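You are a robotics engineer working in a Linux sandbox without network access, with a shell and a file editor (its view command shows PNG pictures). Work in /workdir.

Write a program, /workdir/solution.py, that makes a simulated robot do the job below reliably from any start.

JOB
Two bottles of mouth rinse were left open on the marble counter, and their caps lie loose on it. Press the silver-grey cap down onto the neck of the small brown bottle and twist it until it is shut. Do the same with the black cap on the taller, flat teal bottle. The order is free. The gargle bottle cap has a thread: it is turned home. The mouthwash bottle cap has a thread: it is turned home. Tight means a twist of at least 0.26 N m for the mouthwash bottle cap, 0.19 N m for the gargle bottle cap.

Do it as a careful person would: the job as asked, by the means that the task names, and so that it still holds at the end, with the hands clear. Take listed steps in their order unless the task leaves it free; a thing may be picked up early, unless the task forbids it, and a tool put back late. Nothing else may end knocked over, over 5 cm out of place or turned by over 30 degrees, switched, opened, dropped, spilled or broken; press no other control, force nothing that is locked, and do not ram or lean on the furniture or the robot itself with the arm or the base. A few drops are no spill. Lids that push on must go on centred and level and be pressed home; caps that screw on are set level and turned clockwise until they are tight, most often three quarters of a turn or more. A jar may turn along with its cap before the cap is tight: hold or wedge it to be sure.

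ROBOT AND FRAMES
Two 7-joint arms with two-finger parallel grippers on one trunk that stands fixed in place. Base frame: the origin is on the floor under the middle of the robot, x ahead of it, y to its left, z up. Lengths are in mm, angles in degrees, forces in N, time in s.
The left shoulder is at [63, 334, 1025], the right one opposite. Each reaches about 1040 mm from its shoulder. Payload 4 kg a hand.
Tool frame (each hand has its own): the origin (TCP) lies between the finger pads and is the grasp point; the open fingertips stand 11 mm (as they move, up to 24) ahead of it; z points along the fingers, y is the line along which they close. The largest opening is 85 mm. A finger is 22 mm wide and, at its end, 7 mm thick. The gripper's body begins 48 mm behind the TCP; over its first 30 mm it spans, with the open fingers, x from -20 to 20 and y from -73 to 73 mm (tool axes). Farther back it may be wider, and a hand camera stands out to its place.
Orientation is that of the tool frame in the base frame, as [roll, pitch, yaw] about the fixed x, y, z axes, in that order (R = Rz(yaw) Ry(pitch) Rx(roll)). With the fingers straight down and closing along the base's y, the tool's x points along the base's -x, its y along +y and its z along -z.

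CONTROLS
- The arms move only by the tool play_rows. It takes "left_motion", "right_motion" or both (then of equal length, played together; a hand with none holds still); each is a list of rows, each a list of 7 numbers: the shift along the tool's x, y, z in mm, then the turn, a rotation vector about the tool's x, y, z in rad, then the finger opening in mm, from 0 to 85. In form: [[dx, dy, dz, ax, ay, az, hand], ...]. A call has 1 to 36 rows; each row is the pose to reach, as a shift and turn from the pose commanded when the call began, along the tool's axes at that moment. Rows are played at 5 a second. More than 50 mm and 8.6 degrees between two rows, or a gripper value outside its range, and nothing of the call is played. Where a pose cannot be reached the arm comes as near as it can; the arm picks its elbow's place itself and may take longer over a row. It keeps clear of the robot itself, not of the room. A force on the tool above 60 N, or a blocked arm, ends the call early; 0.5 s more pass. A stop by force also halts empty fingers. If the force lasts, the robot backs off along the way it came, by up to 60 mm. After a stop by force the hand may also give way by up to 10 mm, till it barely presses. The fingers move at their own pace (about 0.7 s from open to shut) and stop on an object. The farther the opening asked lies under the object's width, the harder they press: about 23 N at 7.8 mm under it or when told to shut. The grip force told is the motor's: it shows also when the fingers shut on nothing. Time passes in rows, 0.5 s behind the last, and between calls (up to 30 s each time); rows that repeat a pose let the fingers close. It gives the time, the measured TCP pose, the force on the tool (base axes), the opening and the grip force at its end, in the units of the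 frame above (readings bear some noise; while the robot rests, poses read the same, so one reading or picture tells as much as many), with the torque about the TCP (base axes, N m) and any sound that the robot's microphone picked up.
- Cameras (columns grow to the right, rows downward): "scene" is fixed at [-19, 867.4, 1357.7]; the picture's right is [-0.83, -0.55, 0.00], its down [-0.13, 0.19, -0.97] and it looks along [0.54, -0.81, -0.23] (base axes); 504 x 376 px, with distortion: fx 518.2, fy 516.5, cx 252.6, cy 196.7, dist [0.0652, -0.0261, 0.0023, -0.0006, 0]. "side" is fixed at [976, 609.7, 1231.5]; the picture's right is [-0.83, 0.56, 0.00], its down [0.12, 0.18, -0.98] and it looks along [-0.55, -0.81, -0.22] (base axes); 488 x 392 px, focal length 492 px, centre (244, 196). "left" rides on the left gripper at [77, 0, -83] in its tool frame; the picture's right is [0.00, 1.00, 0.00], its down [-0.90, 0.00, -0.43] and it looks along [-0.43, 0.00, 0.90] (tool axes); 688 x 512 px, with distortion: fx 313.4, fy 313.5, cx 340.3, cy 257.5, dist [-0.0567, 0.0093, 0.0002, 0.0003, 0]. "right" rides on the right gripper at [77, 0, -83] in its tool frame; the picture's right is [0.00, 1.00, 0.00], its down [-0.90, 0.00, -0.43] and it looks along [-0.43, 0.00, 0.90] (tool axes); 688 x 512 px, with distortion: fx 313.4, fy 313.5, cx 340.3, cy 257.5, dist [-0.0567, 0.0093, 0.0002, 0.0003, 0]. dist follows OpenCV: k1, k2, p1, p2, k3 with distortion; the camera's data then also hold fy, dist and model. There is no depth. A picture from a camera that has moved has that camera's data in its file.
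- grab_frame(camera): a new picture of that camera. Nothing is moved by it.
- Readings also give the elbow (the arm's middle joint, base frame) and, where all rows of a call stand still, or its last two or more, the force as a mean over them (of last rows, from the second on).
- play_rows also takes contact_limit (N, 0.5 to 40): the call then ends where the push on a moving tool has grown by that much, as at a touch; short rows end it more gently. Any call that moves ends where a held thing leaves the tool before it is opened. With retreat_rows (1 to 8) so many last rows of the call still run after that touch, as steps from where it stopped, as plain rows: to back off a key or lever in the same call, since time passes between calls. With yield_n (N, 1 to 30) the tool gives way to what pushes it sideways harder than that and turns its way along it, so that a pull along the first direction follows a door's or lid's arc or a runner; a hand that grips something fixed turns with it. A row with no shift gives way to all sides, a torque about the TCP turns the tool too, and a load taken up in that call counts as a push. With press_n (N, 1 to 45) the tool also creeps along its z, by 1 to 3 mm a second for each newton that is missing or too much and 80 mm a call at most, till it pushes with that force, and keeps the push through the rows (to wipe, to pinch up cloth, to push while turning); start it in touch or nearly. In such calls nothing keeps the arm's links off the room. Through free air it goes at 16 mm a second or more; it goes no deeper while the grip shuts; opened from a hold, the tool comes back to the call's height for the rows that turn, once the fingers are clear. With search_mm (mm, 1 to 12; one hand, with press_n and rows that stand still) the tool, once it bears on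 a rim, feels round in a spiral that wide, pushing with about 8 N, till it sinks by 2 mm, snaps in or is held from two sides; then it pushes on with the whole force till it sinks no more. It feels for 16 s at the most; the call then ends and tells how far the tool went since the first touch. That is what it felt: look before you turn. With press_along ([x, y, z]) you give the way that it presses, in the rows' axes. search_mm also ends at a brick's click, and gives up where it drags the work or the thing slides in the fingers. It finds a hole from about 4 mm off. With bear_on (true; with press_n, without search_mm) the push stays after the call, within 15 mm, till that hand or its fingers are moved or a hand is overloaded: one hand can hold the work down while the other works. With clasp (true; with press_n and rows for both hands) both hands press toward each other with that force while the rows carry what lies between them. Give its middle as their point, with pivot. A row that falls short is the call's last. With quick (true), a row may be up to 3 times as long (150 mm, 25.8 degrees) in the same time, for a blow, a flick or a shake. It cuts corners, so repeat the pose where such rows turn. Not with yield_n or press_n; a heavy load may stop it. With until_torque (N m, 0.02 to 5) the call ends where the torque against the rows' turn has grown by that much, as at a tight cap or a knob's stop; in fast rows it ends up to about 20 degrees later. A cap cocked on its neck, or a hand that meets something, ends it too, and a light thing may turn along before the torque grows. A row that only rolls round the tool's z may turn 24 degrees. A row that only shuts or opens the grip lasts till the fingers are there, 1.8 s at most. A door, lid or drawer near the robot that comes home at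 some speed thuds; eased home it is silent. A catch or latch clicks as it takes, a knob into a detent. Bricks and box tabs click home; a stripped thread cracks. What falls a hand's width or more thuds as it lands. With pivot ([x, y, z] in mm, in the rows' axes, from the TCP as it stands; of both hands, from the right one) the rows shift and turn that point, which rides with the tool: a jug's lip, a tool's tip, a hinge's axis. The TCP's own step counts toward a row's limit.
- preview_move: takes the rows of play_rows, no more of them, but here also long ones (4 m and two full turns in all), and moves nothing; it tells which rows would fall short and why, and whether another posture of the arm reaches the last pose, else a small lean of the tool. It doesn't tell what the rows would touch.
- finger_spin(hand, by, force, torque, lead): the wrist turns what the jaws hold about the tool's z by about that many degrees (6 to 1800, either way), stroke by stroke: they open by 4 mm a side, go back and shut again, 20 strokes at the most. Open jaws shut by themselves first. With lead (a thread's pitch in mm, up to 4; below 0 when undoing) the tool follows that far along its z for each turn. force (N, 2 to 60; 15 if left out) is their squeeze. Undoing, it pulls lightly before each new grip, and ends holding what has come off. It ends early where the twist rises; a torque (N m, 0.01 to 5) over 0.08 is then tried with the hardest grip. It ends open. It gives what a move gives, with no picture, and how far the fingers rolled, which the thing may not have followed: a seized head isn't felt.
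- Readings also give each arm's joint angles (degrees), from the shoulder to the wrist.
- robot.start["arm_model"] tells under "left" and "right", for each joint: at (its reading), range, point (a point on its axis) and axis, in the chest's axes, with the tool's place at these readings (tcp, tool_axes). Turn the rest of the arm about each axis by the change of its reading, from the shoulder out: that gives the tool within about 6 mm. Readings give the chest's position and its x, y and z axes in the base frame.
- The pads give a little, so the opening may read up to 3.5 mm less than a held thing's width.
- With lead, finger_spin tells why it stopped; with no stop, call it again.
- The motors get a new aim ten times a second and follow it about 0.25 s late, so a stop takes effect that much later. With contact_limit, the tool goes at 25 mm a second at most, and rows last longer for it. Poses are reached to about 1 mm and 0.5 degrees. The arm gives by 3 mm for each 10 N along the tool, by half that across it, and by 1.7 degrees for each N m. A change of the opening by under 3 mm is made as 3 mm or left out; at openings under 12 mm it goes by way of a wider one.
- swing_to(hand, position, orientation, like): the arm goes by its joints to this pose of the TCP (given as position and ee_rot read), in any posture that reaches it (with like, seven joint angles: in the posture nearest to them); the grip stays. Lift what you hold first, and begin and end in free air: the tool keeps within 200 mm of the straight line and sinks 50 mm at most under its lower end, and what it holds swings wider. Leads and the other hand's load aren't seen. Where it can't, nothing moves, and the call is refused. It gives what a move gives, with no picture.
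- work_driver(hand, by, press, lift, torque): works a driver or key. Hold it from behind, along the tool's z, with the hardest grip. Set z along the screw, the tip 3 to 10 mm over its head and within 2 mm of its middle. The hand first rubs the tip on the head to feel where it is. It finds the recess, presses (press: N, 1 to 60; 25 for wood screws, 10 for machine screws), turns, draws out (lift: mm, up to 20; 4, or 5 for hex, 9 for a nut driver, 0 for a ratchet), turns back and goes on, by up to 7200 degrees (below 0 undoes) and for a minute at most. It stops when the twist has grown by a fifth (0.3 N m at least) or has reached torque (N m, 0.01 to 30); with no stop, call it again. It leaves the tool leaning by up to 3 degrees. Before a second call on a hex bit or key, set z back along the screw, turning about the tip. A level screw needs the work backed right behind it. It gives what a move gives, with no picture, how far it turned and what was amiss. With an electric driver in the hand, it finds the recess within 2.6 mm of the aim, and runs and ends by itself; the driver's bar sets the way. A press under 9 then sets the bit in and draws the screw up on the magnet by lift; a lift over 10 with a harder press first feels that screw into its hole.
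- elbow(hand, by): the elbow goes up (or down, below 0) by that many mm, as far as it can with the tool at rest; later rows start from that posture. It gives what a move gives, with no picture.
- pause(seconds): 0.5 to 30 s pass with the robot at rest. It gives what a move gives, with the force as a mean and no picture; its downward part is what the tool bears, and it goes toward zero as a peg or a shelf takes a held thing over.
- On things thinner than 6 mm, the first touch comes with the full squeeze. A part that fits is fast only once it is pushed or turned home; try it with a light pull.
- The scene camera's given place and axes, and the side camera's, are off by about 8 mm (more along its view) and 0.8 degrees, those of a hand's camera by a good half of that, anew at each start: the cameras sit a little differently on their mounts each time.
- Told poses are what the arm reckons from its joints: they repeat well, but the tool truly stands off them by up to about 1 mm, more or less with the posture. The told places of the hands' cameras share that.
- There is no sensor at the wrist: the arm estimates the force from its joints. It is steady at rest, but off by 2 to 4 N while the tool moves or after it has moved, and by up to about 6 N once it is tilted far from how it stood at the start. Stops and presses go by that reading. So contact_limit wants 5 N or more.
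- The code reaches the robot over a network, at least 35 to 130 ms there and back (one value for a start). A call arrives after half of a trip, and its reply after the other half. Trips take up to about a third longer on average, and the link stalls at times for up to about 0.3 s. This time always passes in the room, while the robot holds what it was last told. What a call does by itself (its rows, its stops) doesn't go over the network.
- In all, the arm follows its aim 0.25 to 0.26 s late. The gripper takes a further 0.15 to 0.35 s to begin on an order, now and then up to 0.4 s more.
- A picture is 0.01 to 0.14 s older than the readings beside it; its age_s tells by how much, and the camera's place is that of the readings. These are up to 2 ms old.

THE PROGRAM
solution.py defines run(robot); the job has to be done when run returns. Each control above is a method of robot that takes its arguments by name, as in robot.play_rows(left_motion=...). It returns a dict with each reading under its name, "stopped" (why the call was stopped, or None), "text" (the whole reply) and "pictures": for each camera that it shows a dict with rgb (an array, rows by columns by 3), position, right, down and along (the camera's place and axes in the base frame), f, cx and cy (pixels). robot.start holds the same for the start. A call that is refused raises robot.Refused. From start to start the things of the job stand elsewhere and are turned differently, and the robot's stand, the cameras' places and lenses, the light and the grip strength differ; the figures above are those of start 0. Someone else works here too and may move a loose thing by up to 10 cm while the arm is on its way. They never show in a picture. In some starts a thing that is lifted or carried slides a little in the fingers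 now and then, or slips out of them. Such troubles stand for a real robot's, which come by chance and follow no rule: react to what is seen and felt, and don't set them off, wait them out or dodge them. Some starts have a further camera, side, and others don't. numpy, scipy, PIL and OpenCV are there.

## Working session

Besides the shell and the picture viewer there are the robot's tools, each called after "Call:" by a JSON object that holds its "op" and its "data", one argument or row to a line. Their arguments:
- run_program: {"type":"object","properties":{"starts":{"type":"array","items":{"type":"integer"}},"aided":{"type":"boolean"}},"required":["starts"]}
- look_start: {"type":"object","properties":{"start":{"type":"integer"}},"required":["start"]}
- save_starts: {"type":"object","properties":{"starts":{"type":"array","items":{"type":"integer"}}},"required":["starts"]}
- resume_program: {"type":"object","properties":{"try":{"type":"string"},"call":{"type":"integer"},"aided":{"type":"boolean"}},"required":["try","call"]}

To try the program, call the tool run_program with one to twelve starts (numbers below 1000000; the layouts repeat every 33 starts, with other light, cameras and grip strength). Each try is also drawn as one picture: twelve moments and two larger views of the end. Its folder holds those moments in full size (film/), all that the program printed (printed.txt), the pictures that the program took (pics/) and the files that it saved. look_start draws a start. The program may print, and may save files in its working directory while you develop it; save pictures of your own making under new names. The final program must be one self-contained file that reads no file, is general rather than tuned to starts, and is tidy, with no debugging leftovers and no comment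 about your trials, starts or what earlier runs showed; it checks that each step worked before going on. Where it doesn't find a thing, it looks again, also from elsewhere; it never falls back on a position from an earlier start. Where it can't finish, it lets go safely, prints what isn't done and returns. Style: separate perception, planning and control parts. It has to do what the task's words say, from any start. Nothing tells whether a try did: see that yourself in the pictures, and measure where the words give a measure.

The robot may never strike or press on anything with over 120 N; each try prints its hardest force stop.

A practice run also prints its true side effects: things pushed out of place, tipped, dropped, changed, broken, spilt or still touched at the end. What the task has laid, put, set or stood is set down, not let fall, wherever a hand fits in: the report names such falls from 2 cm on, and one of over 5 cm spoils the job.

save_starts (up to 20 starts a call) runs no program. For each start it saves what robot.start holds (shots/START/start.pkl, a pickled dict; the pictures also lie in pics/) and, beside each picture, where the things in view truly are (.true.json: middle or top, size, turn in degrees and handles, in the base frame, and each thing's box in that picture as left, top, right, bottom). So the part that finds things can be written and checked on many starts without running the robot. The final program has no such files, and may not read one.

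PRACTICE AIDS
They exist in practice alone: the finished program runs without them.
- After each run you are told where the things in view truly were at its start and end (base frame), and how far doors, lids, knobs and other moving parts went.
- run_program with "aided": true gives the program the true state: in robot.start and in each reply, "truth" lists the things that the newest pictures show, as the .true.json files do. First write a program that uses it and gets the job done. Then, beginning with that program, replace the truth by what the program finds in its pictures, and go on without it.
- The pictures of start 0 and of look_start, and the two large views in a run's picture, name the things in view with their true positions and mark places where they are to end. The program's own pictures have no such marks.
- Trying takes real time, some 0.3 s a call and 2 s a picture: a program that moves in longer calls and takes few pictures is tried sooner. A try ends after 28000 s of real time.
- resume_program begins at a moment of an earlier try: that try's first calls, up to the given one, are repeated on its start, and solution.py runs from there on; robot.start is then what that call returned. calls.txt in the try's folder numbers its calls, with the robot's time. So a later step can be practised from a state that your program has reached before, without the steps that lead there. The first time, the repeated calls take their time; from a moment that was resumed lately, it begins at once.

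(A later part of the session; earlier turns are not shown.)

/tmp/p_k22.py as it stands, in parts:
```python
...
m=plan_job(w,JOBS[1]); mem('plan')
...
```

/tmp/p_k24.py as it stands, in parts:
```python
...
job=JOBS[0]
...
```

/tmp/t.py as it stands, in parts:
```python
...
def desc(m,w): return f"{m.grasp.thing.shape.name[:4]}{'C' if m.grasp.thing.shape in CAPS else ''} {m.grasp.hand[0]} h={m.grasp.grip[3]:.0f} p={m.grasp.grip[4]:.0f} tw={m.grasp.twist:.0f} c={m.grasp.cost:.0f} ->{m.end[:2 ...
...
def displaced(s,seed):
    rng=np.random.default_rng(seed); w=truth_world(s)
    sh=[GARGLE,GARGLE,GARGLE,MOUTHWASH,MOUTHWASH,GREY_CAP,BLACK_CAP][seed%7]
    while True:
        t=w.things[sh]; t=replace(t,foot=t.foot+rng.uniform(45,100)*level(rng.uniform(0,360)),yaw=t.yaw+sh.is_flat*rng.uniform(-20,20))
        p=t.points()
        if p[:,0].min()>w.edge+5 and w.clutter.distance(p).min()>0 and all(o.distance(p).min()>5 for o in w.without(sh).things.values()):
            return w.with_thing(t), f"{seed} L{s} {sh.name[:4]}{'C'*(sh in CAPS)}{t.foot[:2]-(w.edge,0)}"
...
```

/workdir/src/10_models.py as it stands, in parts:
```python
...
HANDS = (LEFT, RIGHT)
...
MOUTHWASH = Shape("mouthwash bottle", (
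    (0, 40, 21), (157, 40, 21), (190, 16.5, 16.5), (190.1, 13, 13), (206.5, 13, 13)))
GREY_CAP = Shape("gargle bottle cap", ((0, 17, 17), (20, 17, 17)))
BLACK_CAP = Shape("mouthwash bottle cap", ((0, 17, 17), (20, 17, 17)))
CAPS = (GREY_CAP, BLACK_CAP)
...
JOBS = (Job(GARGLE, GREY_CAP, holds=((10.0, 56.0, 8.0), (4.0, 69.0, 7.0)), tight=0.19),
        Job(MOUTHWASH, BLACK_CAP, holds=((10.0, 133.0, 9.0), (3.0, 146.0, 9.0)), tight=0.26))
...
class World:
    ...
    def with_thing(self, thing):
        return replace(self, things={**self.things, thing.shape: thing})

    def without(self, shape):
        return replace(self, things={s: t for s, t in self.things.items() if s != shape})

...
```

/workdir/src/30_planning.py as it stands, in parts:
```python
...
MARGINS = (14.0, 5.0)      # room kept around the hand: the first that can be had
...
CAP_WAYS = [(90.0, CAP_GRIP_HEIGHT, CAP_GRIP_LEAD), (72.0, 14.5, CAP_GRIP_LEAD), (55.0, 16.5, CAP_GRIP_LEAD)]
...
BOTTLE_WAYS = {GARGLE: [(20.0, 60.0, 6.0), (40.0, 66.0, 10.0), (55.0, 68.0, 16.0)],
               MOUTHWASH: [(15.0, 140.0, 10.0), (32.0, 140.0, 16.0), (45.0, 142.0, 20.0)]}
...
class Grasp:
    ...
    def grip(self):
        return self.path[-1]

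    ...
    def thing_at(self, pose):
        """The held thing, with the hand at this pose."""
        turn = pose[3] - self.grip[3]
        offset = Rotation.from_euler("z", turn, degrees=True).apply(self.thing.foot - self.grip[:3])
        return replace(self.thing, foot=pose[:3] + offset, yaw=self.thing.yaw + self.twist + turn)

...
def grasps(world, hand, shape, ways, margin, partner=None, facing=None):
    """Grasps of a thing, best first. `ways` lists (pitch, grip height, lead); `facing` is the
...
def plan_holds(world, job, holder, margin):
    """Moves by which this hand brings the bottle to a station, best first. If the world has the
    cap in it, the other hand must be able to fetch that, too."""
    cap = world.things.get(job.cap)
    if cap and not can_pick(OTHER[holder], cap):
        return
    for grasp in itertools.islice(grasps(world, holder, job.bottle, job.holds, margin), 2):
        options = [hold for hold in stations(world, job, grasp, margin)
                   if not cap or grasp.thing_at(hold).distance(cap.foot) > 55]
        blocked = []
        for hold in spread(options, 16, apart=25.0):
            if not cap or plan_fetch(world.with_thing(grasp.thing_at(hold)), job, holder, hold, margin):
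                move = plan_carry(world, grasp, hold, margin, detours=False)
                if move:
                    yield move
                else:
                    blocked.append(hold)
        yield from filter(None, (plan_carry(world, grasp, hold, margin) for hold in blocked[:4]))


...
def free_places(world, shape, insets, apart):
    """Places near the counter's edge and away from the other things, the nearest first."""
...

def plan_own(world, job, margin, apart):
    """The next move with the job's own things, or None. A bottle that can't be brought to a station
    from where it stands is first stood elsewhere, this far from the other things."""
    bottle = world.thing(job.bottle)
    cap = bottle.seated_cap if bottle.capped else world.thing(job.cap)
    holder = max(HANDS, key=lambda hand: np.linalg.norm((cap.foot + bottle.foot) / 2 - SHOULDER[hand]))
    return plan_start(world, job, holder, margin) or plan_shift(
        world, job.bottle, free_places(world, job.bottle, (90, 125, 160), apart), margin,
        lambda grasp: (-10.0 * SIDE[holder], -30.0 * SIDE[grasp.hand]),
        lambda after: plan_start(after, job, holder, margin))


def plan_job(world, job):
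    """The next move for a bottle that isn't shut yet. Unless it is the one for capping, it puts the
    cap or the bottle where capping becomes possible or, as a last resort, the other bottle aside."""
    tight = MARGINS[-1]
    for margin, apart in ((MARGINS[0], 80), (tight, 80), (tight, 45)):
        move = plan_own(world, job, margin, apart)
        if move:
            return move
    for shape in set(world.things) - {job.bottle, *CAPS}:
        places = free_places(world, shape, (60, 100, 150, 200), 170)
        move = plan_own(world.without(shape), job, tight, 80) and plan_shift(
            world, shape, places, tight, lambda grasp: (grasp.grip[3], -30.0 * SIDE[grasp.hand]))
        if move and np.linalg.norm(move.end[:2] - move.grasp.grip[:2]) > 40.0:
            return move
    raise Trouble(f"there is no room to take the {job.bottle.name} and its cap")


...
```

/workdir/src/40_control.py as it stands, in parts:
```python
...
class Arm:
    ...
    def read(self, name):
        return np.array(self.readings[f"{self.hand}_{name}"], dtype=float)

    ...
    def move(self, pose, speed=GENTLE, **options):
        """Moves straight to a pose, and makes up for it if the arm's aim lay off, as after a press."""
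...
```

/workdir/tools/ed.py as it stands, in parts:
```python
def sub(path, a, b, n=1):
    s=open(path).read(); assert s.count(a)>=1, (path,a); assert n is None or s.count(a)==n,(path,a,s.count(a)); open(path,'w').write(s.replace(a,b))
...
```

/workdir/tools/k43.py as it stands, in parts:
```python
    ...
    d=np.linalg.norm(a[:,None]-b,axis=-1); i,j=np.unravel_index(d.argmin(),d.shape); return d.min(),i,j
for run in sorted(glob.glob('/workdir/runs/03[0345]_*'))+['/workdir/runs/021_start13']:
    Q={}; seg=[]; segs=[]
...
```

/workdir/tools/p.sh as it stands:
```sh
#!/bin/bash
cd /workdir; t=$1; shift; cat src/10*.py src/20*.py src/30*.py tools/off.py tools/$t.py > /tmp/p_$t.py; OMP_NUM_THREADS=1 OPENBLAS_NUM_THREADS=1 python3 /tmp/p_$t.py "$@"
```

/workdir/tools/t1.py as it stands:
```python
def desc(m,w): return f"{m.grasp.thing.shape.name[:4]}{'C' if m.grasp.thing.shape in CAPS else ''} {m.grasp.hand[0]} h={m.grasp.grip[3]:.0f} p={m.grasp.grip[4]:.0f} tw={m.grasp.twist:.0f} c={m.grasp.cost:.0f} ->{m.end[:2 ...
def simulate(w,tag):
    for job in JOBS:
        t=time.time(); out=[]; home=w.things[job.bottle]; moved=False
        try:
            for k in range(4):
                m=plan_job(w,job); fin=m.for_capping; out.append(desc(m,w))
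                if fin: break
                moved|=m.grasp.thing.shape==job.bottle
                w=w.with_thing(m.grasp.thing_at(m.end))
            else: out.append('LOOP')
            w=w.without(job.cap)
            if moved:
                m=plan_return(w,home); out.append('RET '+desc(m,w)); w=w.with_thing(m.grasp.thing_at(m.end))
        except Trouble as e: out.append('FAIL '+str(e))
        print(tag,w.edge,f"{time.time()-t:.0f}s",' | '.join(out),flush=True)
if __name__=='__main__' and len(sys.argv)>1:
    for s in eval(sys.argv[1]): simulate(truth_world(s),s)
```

Call:
{"op": "run_program", "data": {
  "starts": [29,28,146,21,151],
  "aided": true
}}

```text
start 29: the program ran to its end; ended at 918 s after 563 calls; force stops 0; side effects: none; picture: runs/038_start29/film.png
truly, at the start (base frame, mm): gargle bottle middle [797.0, 124.0, 904.0], turned -31.0 degrees; mouthwash bottle middle [795.0, -61.0, 945.0], turned -95.0 degrees; mouthwash bottle cap middle [700.0, -170.0, 860.0], turned 180.0 degrees; gargle bottle cap middle [710.0, 170.0, 860.0], turned 180.0 degrees
truly, at the end (base frame, mm): gargle bottle middle [798.0, 123.0, 904.0], turned -31.0 degrees; mouthwash bottle middle [787.0, -69.0, 945.0], turned -85.0 degrees; developer bottle pump middle [745.0, -415.0, 1044.0], slid to -0.0 (shut 0.0, open 12.0); developer bottle middle [750.0, -415.0, 934.0], turned -90.0 degrees; gargling cup middle [740.0, -575.0, 895.0], turned 180.0 degrees
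truly, parts that move: roller case button slides from 0 (shut) to 2 (open) mm: -0 at the start, -0 to -0 on the way, -0 at the end; roller case lid turns from 0 (shut) to 100 (open) degrees: -0 at the start, -0 to -0 on the way, -0 at the end; wax warmer dial turns from 0 (shut) to 180 (open) degrees: 0 at the start, 0 to 0 on the way, 0 at the end; straightener arm turns from 0 (shut) to 9 (open) degrees: 9 at the start, 9 to 9 on the way, 9 at the end; developer bottle pump slides from 0 (shut) to 12 (open) mm: -0 at the start, -0 to -0 on the way, -0 at the end; facial steamer switch turns from -7 (shut) to 7 (open) degrees: -7 at the start, -7 to -7 on the way, -7 at the end; straightener heat switch slides from 0 (shut) to 20 (open) mm: 0 at the start, 0 to 0 on the way, 0 at the end; towel warmer button slides from 0 (shut) to 2 (open) mm: -0 at the start, -0 to -0 on the way, -0 at the end
the gargle bottle cap is tight: it has borne a twist of 0.41 N m
the mouthwash bottle cap is tight: it has borne a twist of 0.47 N m

start 28: the program ran to its end; ended at 898 s after 551 calls; force stops 0; side effects: none; picture: runs/038_start28/film.png
truly, at the start (base frame, mm): gargle bottle middle [803.0, 120.0, 904.0], turned 84.0 degrees; mouthwash bottle middle [779.0, -88.0, 945.0], turned -121.0 degrees; mouthwash bottle cap middle [700.0, -170.0, 860.0], turned 180.0 degrees; gargle bottle cap middle [710.0, 170.0, 860.0], turned 180.0 degrees; developer bottle pump middle [745.0, -415.0, 1044.0], slid to -0.0 (shut 0.0, open 12.0)
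truly, at the end (base frame, mm): gargle bottle middle [802.0, 118.0, 904.0], turned 84.0 degrees; mouthwash bottle middle [779.0, -88.0, 945.0], turned -121.0 degrees; developer bottle pump middle [745.0, -415.0, 1044.0], slid to -0.0 (shut 0.0, open 12.0); developer bottle middle [750.0, -415.0, 934.0], turned -90.0 degrees; gargling cup middle [740.0, -575.0, 895.0], turned 180.0 degrees
truly, parts that move: developer bottle pump slides from 0 (shut) to 12 (open) mm: -0 at the start, -0 to -0 on the way, -0 at the end; roller case button slides from 0 (shut) to 2 (open) mm: -0 at the start, -0 to -0 on the way, -0 at the end; roller case lid turns from 0 (shut) to 100 (open) degrees: -0 at the start, -0 to -0 on the way, -0 at the end; wax warmer dial turns from 0 (shut) to 180 (open) degrees: 0 at the start, 0 to 0 on the way, 0 at the end; towel warmer button slides from 0 (shut) to 2 (open) mm: -0 at the start, -0 to -0 on the way, -0 at the end; straightener arm turns from 0 (shut) to 9 (open) degrees: 9 at the start, 9 to 9 on the way, 9 at the end; facial steamer switch turns from -7 (shut) to 7 (open) degrees: -7 at the start, -7 to -7 on the way, -7 at the end; kettle lid turns from 0 (shut) to 82 (open) degrees: -0 at the start, -0 to -0 on the way, -0 at the end
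the gargle bottle cap is tight: it has borne a twist of 0.46 N m
the mouthwash bottle cap is tight: it has borne a twist of 0.46 N m

start 146: the program ran to its end; ended at 868 s after 560 calls; force stops 0; side effects: none; picture: runs/038_start146/film.png
truly, at the start (base frame, mm): gargle bottle middle [815.0, 71.0, 904.0], turned -70.0 degrees; mouthwash bottle middle [786.0, -118.0, 945.0], turned 67.0 degrees
truly, at the end (base frame, mm): gargle bottle middle [816.0, 71.0, 904.0], turned -72.0 degrees; mouthwash bottle middle [786.0, -119.0, 945.0], turned 67.0 degrees; developer bottle pump middle [745.0, -415.0, 1044.0], slid to -0.0 (shut 0.0, open 12.0); developer bottle middle [750.0, -415.0, 934.0], turned -90.0 degrees; gargling cup middle [740.0, -575.0, 895.0], turned 180.0 degrees
truly, parts that move: developer bottle pump slides from 0 (shut) to 12 (open) mm: -0 at the start, -0 to -0 on the way, -0 at the end; roller case button slides from 0 (shut) to 2 (open) mm: -0 at the start, -0 to -0 on the way, -0 at the end; roller case lid turns from 0 (shut) to 100 (open) degrees: -0 at the start, -0 to -0 on the way, -0 at the end; wax warmer dial turns from 0 (shut) to 180 (open) degrees: 0 at the start, 0 to 0 on the way, 0 at the end; straightener arm turns from 0 (shut) to 9 (open) degrees: 9 at the start, 9 to 9 on the way, 9 at the end; facial steamer switch turns from -7 (shut) to 7 (open) degrees: -7 at the start, -7 to -7 on the way, -7 at the end; kettle lid turns from 0 (shut) to 82 (open) degrees: -0 at the start, -0 to -0 on the way, -0 at the end; straightener heat switch slides from 0 (shut) to 20 (open) mm: 0 at the start, 0 to 0 on the way, 0 at the end
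the gargle bottle cap is tight: it has borne a twist of 0.41 N m
the mouthwash bottle cap is tight: it has borne a twist of 0.47 N m

start 21: the program ran to its end; ended at 696 s after 440 calls; force stops 0; side effects: none; picture: runs/038_start21/film.png
truly, at the start (base frame, mm): gargle bottle middle [837.0, 72.0, 904.0], turned 60.0 degrees; mouthwash bottle middle [809.0, -44.0, 945.0], turned 145.0 degrees
truly, at the end (base frame, mm): gargle bottle middle [837.0, 71.0, 904.0], turned 63.0 degrees; mouthwash bottle middle [809.0, -45.0, 945.0], turned 154.0 degrees; developer bottle pump middle [745.0, -415.0, 1044.0], slid to -0.0 (shut 0.0, open 12.0); developer bottle middle [750.0, -415.0, 934.0], turned -90.0 degrees; gargling cup middle [740.0, -575.0, 895.0], turned 180.0 degrees
truly, parts that move: developer bottle pump slides from 0 (shut) to 12 (open) mm: -0 at the start, -0 to -0 on the way, -0 at the end; roller case button slides from 0 (shut) to 2 (open) mm: -0 at the start, -0 to -0 on the way, -0 at the end; roller case lid turns from 0 (shut) to 100 (open) degrees: -0 at the start, -0 to -0 on the way, -0 at the end; wax warmer dial turns from 0 (shut) to 180 (open) degrees: 0 at the start, 0 to 0 on the way, 0 at the end; towel warmer button slides from 0 (shut) to 2 (open) mm: -0 at the start, -0 to -0 on the way, -0 at the end; straightener arm turns from 0 (shut) to 9 (open) degrees: 9 at the start, 9 to 9 on the way, 9 at the end; straightener heat switch slides from 0 (shut) to 20 (open) mm: 0 at the start, 0 to 0 on the way, 0 at the end; facial steamer switch turns from -7 (shut) to 7 (open) degrees: -7 at the start, -7 to -7 on the way, -7 at the end
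the gargle bottle cap is tight: it has borne a twist of 0.40 N m
the mouthwash bottle cap is tight: it has borne a twist of 0.48 N m

start 151: the program ran to its end; ended at 681 s after 444 calls; force stops 0; side effects: none; picture: runs/038_start151/film.png
truly, at the start (base frame, mm): gargle bottle middle [799.0, 125.0, 904.0], turned 123.0 degrees; mouthwash bottle middle [814.0, -49.0, 945.0], turned -173.0 degrees
truly, at the end (base frame, mm): gargle bottle middle [798.0, 124.0, 904.0], turned 124.0 degrees; mouthwash bottle middle [815.0, -49.0, 945.0], turned -172.0 degrees; developer bottle pump middle [745.0, -415.0, 1044.0], slid to -0.0 (shut 0.0, open 12.0); developer bottle middle [750.0, -415.0, 934.0], turned -90.0 degrees; gargling cup middle [740.0, -575.0, 895.0], turned -180.0 degrees
truly, parts that move: developer bottle pump slides from 0 (shut) to 12 (open) mm: -0 at the start, -0 to -0 on the way, -0 at the end; roller case button slides from 0 (shut) to 2 (open) mm: -0 at the start, -0 to -0 on the way, -0 at the end; roller case lid turns from 0 (shut) to 100 (open) degrees: -0 at the start, -0 to -0 on the way, -0 at the end; wax warmer dial turns from 0 (shut) to 180 (open) degrees: 0 at the start, 0 to 0 on the way, 0 at the end; straightener arm turns from 0 (shut) to 9 (open) degrees: 9 at the start, 9 to 9 on the way, 9 at the end; facial steamer switch turns from -7 (shut) to 7 (open) degrees: -7 at the start, -7 to -7 on the way, -7 at the end; kettle lid turns from 0 (shut) to 82 (open) degrees: -0 at the start, -0 to -0 on the way, -0 at the end; straightener heat switch slides from 0 (shut) to 20 (open) mm: 0 at the start, 0 to 0 on the way, 0 at the end
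the gargle bottle cap is tight: it has borne a twist of 0.64 N m
the mouthwash bottle cap is tight: it has borne a twist of 0.48 N m
```

```bash
cd /workdir; wc -l /tmp/t2_long.txt; grep "FAIL\|AWAY\|Error\| F[gm]" /tmp/t2_long.txt; awk '{for(i=1;i<=NF;i++) if($i ~ /^[0-9]+s$/ && $i+0>60) print}' /tmp/t2_long.txt; tail -2 /tmp/t2_long.txt; grep -c "would meet\|elbow" runs/038_*/log.txt; grep -h "would meet" runs/038_*/log.txt | cut -c1-300; sed -i "s/03\[0345\]_\*'))+\['\/workdir\/runs\/021_start13'\]/038_*'))/" tools/k43.py; tools/p.sh k43; for r in runs/038_*; do echo $r; grep PIC $r/log.txt | tail -3 | cut -c1-170; done
```

```text
93 /tmp/t2_long.txt
200 L20 mout[105. -54.] 620.0 64s gr! Fm Fm FAIL 
265 L25 moutC[ 133. -137.] 570.0 250s gr! mCr mCr mCr mCr mCr mCr mCr mCr mCr mCr mCr mCr mCr mCr mCr FAIL 
269 L29 mout[116. -41.] 620.0 65s gr! Fm Fm FAIL 
200 L20 mout[105. -54.] 620.0 64s gr! Fm Fm FAIL 
265 L25 moutC[ 133. -137.] 570.0 250s gr! mCr mCr mCr mCr mCr mCr mCr mCr mCr mCr mCr mCr mCr mCr mCr FAIL 
269 L29 mout[116. -41.] 620.0 65s gr! Fm Fm FAIL 
291 L21 mout[134. -38.] 620.0 6s gr! ml mCr ml!  
292 L22 gargC[69. 37.] 620.0 4s gr! mCr ml!  
runs/038_start146/log.txt:0
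runs/038_start151/log.txt:0
runs/038_start21/log.txt:0
runs/038_start28/log.txt:0
runs/038_start29/log.txt:0
038_start146 real 132 (16,34) model 125 369 fetch/take/approach r -21 16  [665.   1. 922.] [ 653. -241.]
038_start151 real 124 (15,34) model 114 332 fetch/take r -18 3  [661. -33. 872.] [ 662. -214.]
/038_start21 real 149 (16,35) model 137 333 fetch/take r -15 6  [671. -36. 871.] [ 652. -224.]
/038_start28 real 140 (17,34) model 131 369 fetch/take/approach r -21 11  [665.   1. 922.] [ 659. -240.]
runs/038_start146
553 survey PIC right g[816,71,904]y-72t0 m[786,-119,945]y67t0 mC[786,-119,1050]y57t0 gC[816,71,968]y-24t0
556 survey PIC right g[816,71,904]y-72t0 m[786,-119,945]y67t0 mC[786,-119,1050]y57t0 gC[816,71,968]y-24t0
559 survey PIC right g[816,71,904]y-72t0 m[786,-119,945]y67t0 mC[786,-119,1050]y57t0 gC[816,71,968]y-24t0
runs/038_start151
437 survey PIC right g[798,124,904]y124t0 m[815,-49,945]y-172t0 mC[815,-49,1050]y-33t0 gC[798,124,968]y-72t0
440 survey PIC right g[798,124,904]y124t0 m[815,-49,945]y-172t0 mC[815,-49,1050]y-33t0 gC[798,124,968]y-72t0
443 survey PIC right g[798,124,904]y124t0 m[815,-49,945]y-172t0 mC[815,-49,1050]y-33t0
runs/038_start21
433 survey PIC right g[837,71,904]y63t0 m[809,-45,945]y154t0 mC[809,-45,1050]y-82t0 gC[837,71,968]y-67t0
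436 survey PIC right g[837,71,904]y63t0 m[809,-45,945]y154t0 mC[809,-45,1050]y-82t0 gC[837,71,968]y-67t0
439 survey PIC right g[837,71,904]y63t0 m[809,-45,945]y154t0 mC[809,-45,1050]y-82t0 gC[837,71,968]y-67t0
runs/038_start28
544 survey PIC right g[802,118,904]y84t0 m[779,-88,945]y-121t0 mC[779,-88,1051]y53t0 gC[802,118,968]y-53t0
547 survey PIC right g[802,118,904]y84t0 m[779,-88,945]y-121t0 mC[779,-88,1051]y53t0 gC[802,118,968]y-53t0
550 survey PIC right g[802,118,904]y84t0 m[779,-88,945]y-121t0 mC[779,-88,1051]y53t0
runs/038_start29
556 survey PIC right g[798,123,904]y-31t0 m[787,-69,945]y-85t0 mC[787,-69,1050]y-171t0 gC[798,123,969]y-58t0
559 survey PIC right g[798,123,904]y-31t0 m[787,-69,945]y-85t0 mC[787,-69,1050]y-171t0 gC[798,123,969]y-58t0
562 survey PIC right g[798,123,904]y-31t0 m[787,-69,945]y-85t0 mC[787,-69,1050]y-171t0
```

```bash
cd /workdir && pkill -f /tmp/t.py; python3 - <<'EOF'
exec(open('/workdir/tools/ed.py').read())
sub(L,'''        if move:
            return move
    return None


def plan_start(''','''        if move and any(plan_holds(world.with_thing(move.grasp.thing_at(move.end)), job, holder, margin)):
            return move
    return None


def plan_start(''')
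EOF
cat > tools/t3.py <<'EOF'
for seed in eval(sys.argv[1]):
    w,tag=displaced(seed%30,seed); job=JOBS[1]; print(tag,{t.shape.name[:1]+'C'*(t.shape in CAPS):(t.foot[:2]-(w.edge,0),round(t.yaw)) for t in w.things.values()})
    w=w.without(GREY_CAP)
    for hand in HANDS:
        for way in list(job.holds)+BOTTLE_WAYS[MOUTHWASH]:
            print(' ',hand,way,[(round(g.grip[3]),round(g.cost)) for g in itertools.islice(grasps(w,hand,MOUTHWASH,[way],5.0),3)])
        print(' ',hand,'cap',[[(round(g.grip[3]),round(g.cost)) for g in itertools.islice(grasps(w,hand,BLACK_CAP,[way],5.0),2)] for way in CAP_WAYS])
    for k in range(4):
        t=time.time()
        try: m=plan_job(w,job)
        except Trouble as e: print(e,time.time()-t); break
        print(desc(m,w),m.for_capping,round(time.time()-t),flush=True)
        if m.for_capping: break
        w=w.with_thing(m.grasp.thing_at(m.end))
EOF
cat src/10_models.py src/30_planning.py tools/tw.py <(sed '/^if __name__/,$d' tools/t1.py) <(sed '/^if len(sys.argv)/,$d' tools/t2.py) tools/t3.py > /tmp/t3.py; export OMP_NUM_THREADS=1 OPENBLAS_NUM_THREADS=1; (timeout 150 python3 /tmp/t3.py "[200,269]" > /tmp/a.txt 2>&1 & timeout 150 python3 /tmp/t3.py "[265]" > /tmp/b.txt 2>&1; wait); cat /tmp/a.txt /tmp/b.txt
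```

```text
200 L20 mout[105. -54.] {'g': (array([176., 115.]), 0), 'm': (array([105., -54.]), -190), 'gC': (array([ 90., 170.]), 0), 'mC': (array([  80., -170.]), 0)}
  left (10.0, 133.0, 9.0) [(-10, -32), (-18, -28), (-2, -26)]
  left (3.0, 146.0, 9.0) [(-10, -32), (-18, -28), (-2, -26)]
  left (15.0, 140.0, 10.0) [(-10, -32), (-18, -28), (-2, -26)]
  left (32.0, 140.0, 16.0) [(-10, -32), (-18, -28), (-2, -26)]
  left (45.0, 142.0, 20.0) [(-10, -32), (-18, -28), (-2, -26)]
  left cap [[], [], [(12, -28), (2, -23)]]
  right (10.0, 133.0, 9.0) [(-10, -30), (-2, -27), (-18, -24)]
  right (3.0, 146.0, 9.0) [(-10, -30), (-2, -27), (-18, -24)]
  right (15.0, 140.0, 10.0) [(-10, -30), (-2, -27), (-18, -24)]
  right (32.0, 140.0, 16.0) [(-10, -30), (-2, -27), (-18, -24)]
  right (45.0, 142.0, 20.0) [(-10, -30), (-2, -27), (-18, -24)]
  right cap [[(-56, -23), (-66, -23)], [(24, -34), (34, -32)], [(14, -35), (24, -34)]]
there is no room to take the mouthwash bottle and its cap 25.96263098716736
269 L29 mout[116. -41.] {'g': (array([177., 124.]), 0), 'm': (array([116., -41.]), -105), 'gC': (array([ 90., 170.]), 0), 'mC': (array([  80., -170.]), 0)}
  left (10.0, 133.0, 9.0) [(-84, 12)]
  left (3.0, 146.0, 9.0) [(-84, 12)]
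  left (15.0, 140.0, 10.0) [(-84, 6), (-90, 7)]
  left (32.0, 140.0, 16.0) [(-90, -17), (-84, -14)]
  left (45.0, 142.0, 20.0) [(-84, -14)]
  left cap [[], [], [(2, -29), (12, -28)]]
  right (10.0, 133.0, 9.0) [(54, -18), (60, 4)]
  right (3.0, 146.0, 9.0) [(54, -18), (60, 4)]
  right (15.0, 140.0, 10.0) [(54, -18), (60, 4)]
  right (32.0, 140.0, 16.0) [(60, -18), (54, -18), (67, -16)]
  right (45.0, 142.0, 20.0) [(75, -27), (67, -24), (83, -21)]
  right cap [[(24, -26), (14, -25)], [(14, -35), (24, -34)], [(14, -35), (4, -34)]]
there is no room to take the mouthwash bottle and its cap 23.550997018814087
265 L25 moutC[ 133. -137.] {'g': (array([153., 124.]), 0), 'm': (array([175., -49.]), -75), 'gC': (array([ 90., 170.]), 0), 'mC': (array([ 133., -137.]), 0)}
  left (10.0, 133.0, 9.0) [(-54, 4), (-60, 7)]
  left (3.0, 146.0, 9.0) [(-54, 6), (-60, 7)]
  left (15.0, 140.0, 10.0) [(-54, -11), (-75, -4), (-67, 0)]
  left (32.0, 140.0, 16.0) [(-75, -28), (-67, -25), (-83, -22)]
  left (45.0, 142.0, 20.0) [(-75, -28), (-67, -25), (-83, -22)]
  left cap [[], [(-6, -8)], [(14, -22), (4, -21)]]
  right (10.0, 133.0, 9.0) []
  right (3.0, 146.0, 9.0) []
  right (15.0, 140.0, 10.0) []
  right (32.0, 140.0, 16.0) [(90, 5), (84, 8)]
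  right (45.0, 142.0, 20.0) [(84, -13)]
  right cap [[(-73, 3), (-83, 4)], [(7, -16), (-3, -13)], [(27, -30), (17, -29)]]
moutC l h=14 p=55 tw=0 c=-22 ->[  35. -266.],-30 n=2 up=14 False 21
mout l h=-54 p=10 tw=21 c=-8 ->[  71. -132.],-60 n=2 up=14 True 1
```

```bash
cd /workdir && python3 - <<'EOF'
exec(open('/workdir/tools/ed.py').read())
sub(L,'''def plan_own(world, job, margin, apart):
    """The next move with the job's own things, or None. A bottle that can't be brought to a station
    from where it stands is first stood elsewhere, this far from the other things."""''','''def plan_own(world, job, margin, apart=80, insets=(90, 125, 160)):
    """The next move with the job's own things, or None. A bottle that can't be brought to a station
    from where it stands is first stood elsewhere: so far from the other things, and from the edge."""''')
sub(L,'free_places(world, job.bottle, (90, 125, 160), apart)','free_places(world, job.bottle, insets, apart)')
sub(L,'''    tight = MARGINS[-1]
    for margin, apart in ((MARGINS[0], 80), (tight, 80), (tight, 45)):
        move = plan_own(world, job, margin, apart)
''','''    wide, tight = MARGINS
    for terms in ((wide,), (tight,), (tight, 45), (tight, 45, (170, 205))):
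        move = plan_own(world, job, *terms)
''')
sub(L,'plan_own(world.without(shape), job, tight, 80)','plan_own(world.without(shape), job, tight)')
EOF
cat src/10_models.py src/30_planning.py tools/tw.py <(sed '/^if __name__/,$d' tools/t1.py) <(sed '/^if len(sys.argv)/,$d' tools/t2.py) tools/t3.py > /tmp/t3.py; export OMP_NUM_THREADS=1 OPENBLAS_NUM_THREADS=1; (timeout 150 python3 /tmp/t3.py "[200]" > /tmp/a.txt 2>&1 & timeout 150 python3 /tmp/t3.py "[269]" > /tmp/b.txt 2>&1; wait); cat /tmp/a.txt /tmp/b.txt | grep -v "^  "
```

```text
200 L20 mout[105. -54.] {'g': (array([176., 115.]), 0), 'm': (array([105., -54.]), -190), 'gC': (array([ 90., 170.]), 0), 'mC': (array([  80., -170.]), 0)}
mout l h=-10 p=15 tw=0 c=-32 ->[160. -58.],-10 n=2 up=14 False 26
mout l h=-10 p=15 tw=0 c=-32 ->[152. -25.],-30 n=2 up=14 False 7
moutC r h=14 p=72 tw=0 c=-35 ->[ 38. -61.],14 n=2 up=14 False 3
mout l h=-30 p=10 tw=0 c=-35 ->[  37. -220.],0 n=2 up=14 True 1
269 L29 mout[116. -41.] {'g': (array([177., 124.]), 0), 'm': (array([116., -41.]), -105), 'gC': (array([ 90., 170.]), 0), 'mC': (array([  80., -170.]), 0)}
mout r h=54 p=15 tw=-21 c=-18 ->[160. -28.],-10 n=2 up=14 False 21
moutC r h=14 p=72 tw=0 c=-35 ->[ 38. -91.],14 n=2 up=14 False 3
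mout l h=-10 p=10 tw=0 c=-33 ->[  37. -242.],10 n=2 up=14 True 2
```

```bash
cd /workdir && ls && cat tools/mk.sh && cat tools/t.sh && wc -l src/* && ls runs | tail -30
```

```text
pics
runs
shots
solution.py
src
start0
tools
view
#!/bin/bash
cd /workdir
case $1 in
 truth) (cat src/10_models.py; sed -n '/^CLUT/,/return Clutter/p' tools/tw.py; cat tools/truth_eyes.py src/30_planning.py src/40_control.py src/50_job.py tools/dev.py) > solution.py;;
 dev) cat src/*.py tools/dev.py > solution.py;;
 final) cat src/*.py > solution.py;;
esac
python3 -c "import ast;ast.parse(open('/workdir/solution.py').read())" && wc -l solution.py
#!/bin/bash
# t.sh TEST argA argB : two halves in parallel
cd /workdir; cat src/10_models.py src/30_planning.py tools/tw.py tools/t1.py > /tmp/t.py; [ $1 != t1 ] && cat src/10_models.py src/30_planning.py tools/tw.py <(sed '/^if __name__/,$d' tools/t1.py) tools/$1.py > /tmp/t.py
export OMP_NUM_THREADS=1 OPENBLAS_NUM_THREADS=1; (python3 /tmp/t.py "$2" > /tmp/a.txt 2>&1 & python3 /tmp/t.py "$3" > /tmp/b.txt 2>&1; wait); cat /tmp/a.txt /tmp/b.txt
  244 src/10_models.py
  610 src/20_perception.py
  518 src/30_planning.py
  161 src/40_control.py
  429 src/50_job.py
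 1962 total
034_start104
034_start109
034_start114
034_start116
034_start117
034_start118
034_start135
034_start146
034_start99
035_start116
035_start118
035_start135
035_start143
035_start146
036_start20
036_start21
036_start22
036_start23
036_start24
036_start25
036_start26
036_start27
036_start28
036_start29
037_start29
038_start146
038_start151
038_start21
038_start28
038_start29
```

```bash
cd /workdir && time timeout 500 tools/t.sh t1 '[0,5,13,14,17,19]' '[20,21,22,28,29,4]'; tools/mk.sh final; awk 'length>120' solution.py; python3 -m pyflakes solution.py 2>&1 | head
```

```text
0 620 1s garg r h=-1 p=10 tw=0 c=-25 ->[38. 81.],-10 n=2 up=14
0 620 9s mout r h=62 p=32 tw=-21 c=0 ->[148. -67.],30 n=2 up=14 | moutC r h=14 p=72 tw=0 c=-35 ->[ 38. -61.],14 n=3 up=14 | mout l h=30 p=10 tw=0 c=-26 ->[  37. -222.],10 n=2 up=14 | RET mout r h=30 p=32 tw=0 c=-34 ->[159. -57.],83 n=2 up=14
5 620 0s garg r h=42 p=10 tw=0 c=-30 ->[41. 74.],50 n=2 up=14
5 620 6s moutC r h=-6 p=90 tw=0 c=-32 ->[ 42. -60.],-6 n=3 up=14 | mout l h=-29 p=10 tw=0 c=-35 ->[  37. -220.],0 n=2 up=14
13 620 1s garg r h=41 p=10 tw=0 c=-30 ->[41. 74.],50 n=2 up=14
13 620 2s moutC r h=14 p=72 tw=0 c=-35 ->[ 38. -61.],14 n=2 up=14 | mout l h=26 p=10 tw=-21 c=-14 ->[  37. -222.],10 n=2 up=14
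14 620 1s garg r h=28 p=10 tw=0 c=-35 ->[40. 75.],40 n=2 up=14
14 620 12s mout r h=67 p=45 tw=0 c=-27 ->[146. -88.],-10 n=2 up=14 | moutC r h=4 p=72 tw=0 c=-31 ->[38. -0.],4 n=3 up=14 | mout l h=-10 p=10 tw=0 c=-32 ->[  38. -257.],-20 n=2 up=14 | RET mout r h=-10 p=45 tw=0 c=-31 ->[ 160. -131.],67 n=2 up=14
17 620.0 9s garg r h=28 p=20 tw=0 c=-35 ->[119.  -1.],10 n=2 up=14 | gargC r h=5 p=55 tw=0 c=-29 ->[ 54. 209.],5 n=2 up=14 | garg r h=6 p=10 tw=0 c=-32 ->[ 51. 116.],30 n=2 up=14 | RET garg l h=-26 p=20 tw=0 c=-35 ->[184.  65.],-8 n=2 up=14
17 620.0 8s moutC r h=10 p=55 tw=0 c=-35 ->[34. -1.],10 n=2 up=14 | mout l h=-38 p=10 tw=0 c=-34 ->[  38. -237.],-20 n=2 up=14
19 620 0s garg r h=32 p=4 tw=0 c=-26 ->[41. 76.],40 n=2 up=14
19 620 2s moutC r h=14 p=90 tw=0 c=-35 ->[ 42. -30.],30 n=3 up=14 | mout l h=6 p=10 tw=0 c=-30 ->[  37. -220.],0 n=2 up=14
20 620.0 1s garg r h=51 p=10 tw=0 c=-15 ->[42. 73.],60 n=2 up=14
20 620.0 4s moutC r h=104 p=72 tw=0 c=-5 ->[ 58. -62.],30 n=3 up=14 | mout l h=8 p=10 tw=0 c=-29 ->[  37. -220.],0 n=2 up=14
21 620.0 1s garg r h=-12 p=10 tw=0 c=-16 ->[38. 80.],0 n=2 up=14
21 620.0 6s moutC r h=14 p=90 tw=0 c=-35 ->[ 42. -90.],14 n=2 up=14 | mout l h=-20 p=10 tw=15 c=-25 ->[  37. -222.],10 n=2 up=14
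22 620.0 19s garg r h=29 p=20 tw=0 c=-35 ->[154.  29.],10 n=2 up=14 | gargC l h=-18 p=72 tw=0 c=-35 ->[58. 61.],-18 n=2 up=14 | garg r h=27 p=4 tw=0 c=-27 ->[ 51. 161.],-10 n=2 up=14 | RET garg l h=-23 p=20 tw=0 c=-35 ->[163.  67.],-4 n=2 up=14
22 620.0 2s moutC r h=-20 p=90 tw=0 c=-28 ->[  62. -120.],30 n=3 up=14 | mout l h=13 p=10 tw=-15 c=-19 ->[  37. -262.],10 n=2 up=14
28 620.0 1s garg r h=52 p=10 tw=0 c=-11 ->[42. 73.],60 n=2 up=14
28 620.0 11s mout r h=38 p=15 tw=-21 c=-20 ->[150. -88.],-10 n=2 up=14 | moutC r h=4 p=72 tw=0 c=-31 ->[38. -0.],4 n=3 up=14 | mout l h=-10 p=10 tw=0 c=-32 ->[  38. -257.],-20 n=2 up=14 | RET mout r h=-10 p=45 tw=0 c=-31 ->[ 152. -100.],59 n=2 up=14
29 620.0 1s garg r h=32 p=4 tw=0 c=-26 ->[41. 76.],40 n=2 up=14
29 620.0 7s mout l h=-80 p=32 tw=15 c=-18 ->[148. -23.],-30 n=2 up=14 | moutC r h=14 p=72 tw=0 c=-35 ->[ 38. -61.],14 n=2 up=14 | mout l h=-30 p=10 tw=0 c=-35 ->[  37. -220.],0 n=2 up=14 | RET mout l h=-30 p=15 tw=0 c=-35 ->[166. -60.],-85 n=2 up=14
4 570.0 1s garg r h=-10 p=10 tw=0 c=-25 ->[67. 79.],10 n=2 up=14
4 570.0 1s mout l h=-56 p=32 tw=0 c=-30 ->[147. -58.],-10 n=2 up=14 | mout l h=-10 p=10 tw=0 c=-32 ->[ 38. -57.],-20 n=2 up=14 | RET mout l h=-10 p=32 tw=0 c=-32 ->[184. -38.],-56 n=2 up=14
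1962 solution.py
python3.13: No module named pyflakes
real	0m52.968s
user	1m43.299s
sys	0m0.683s
```

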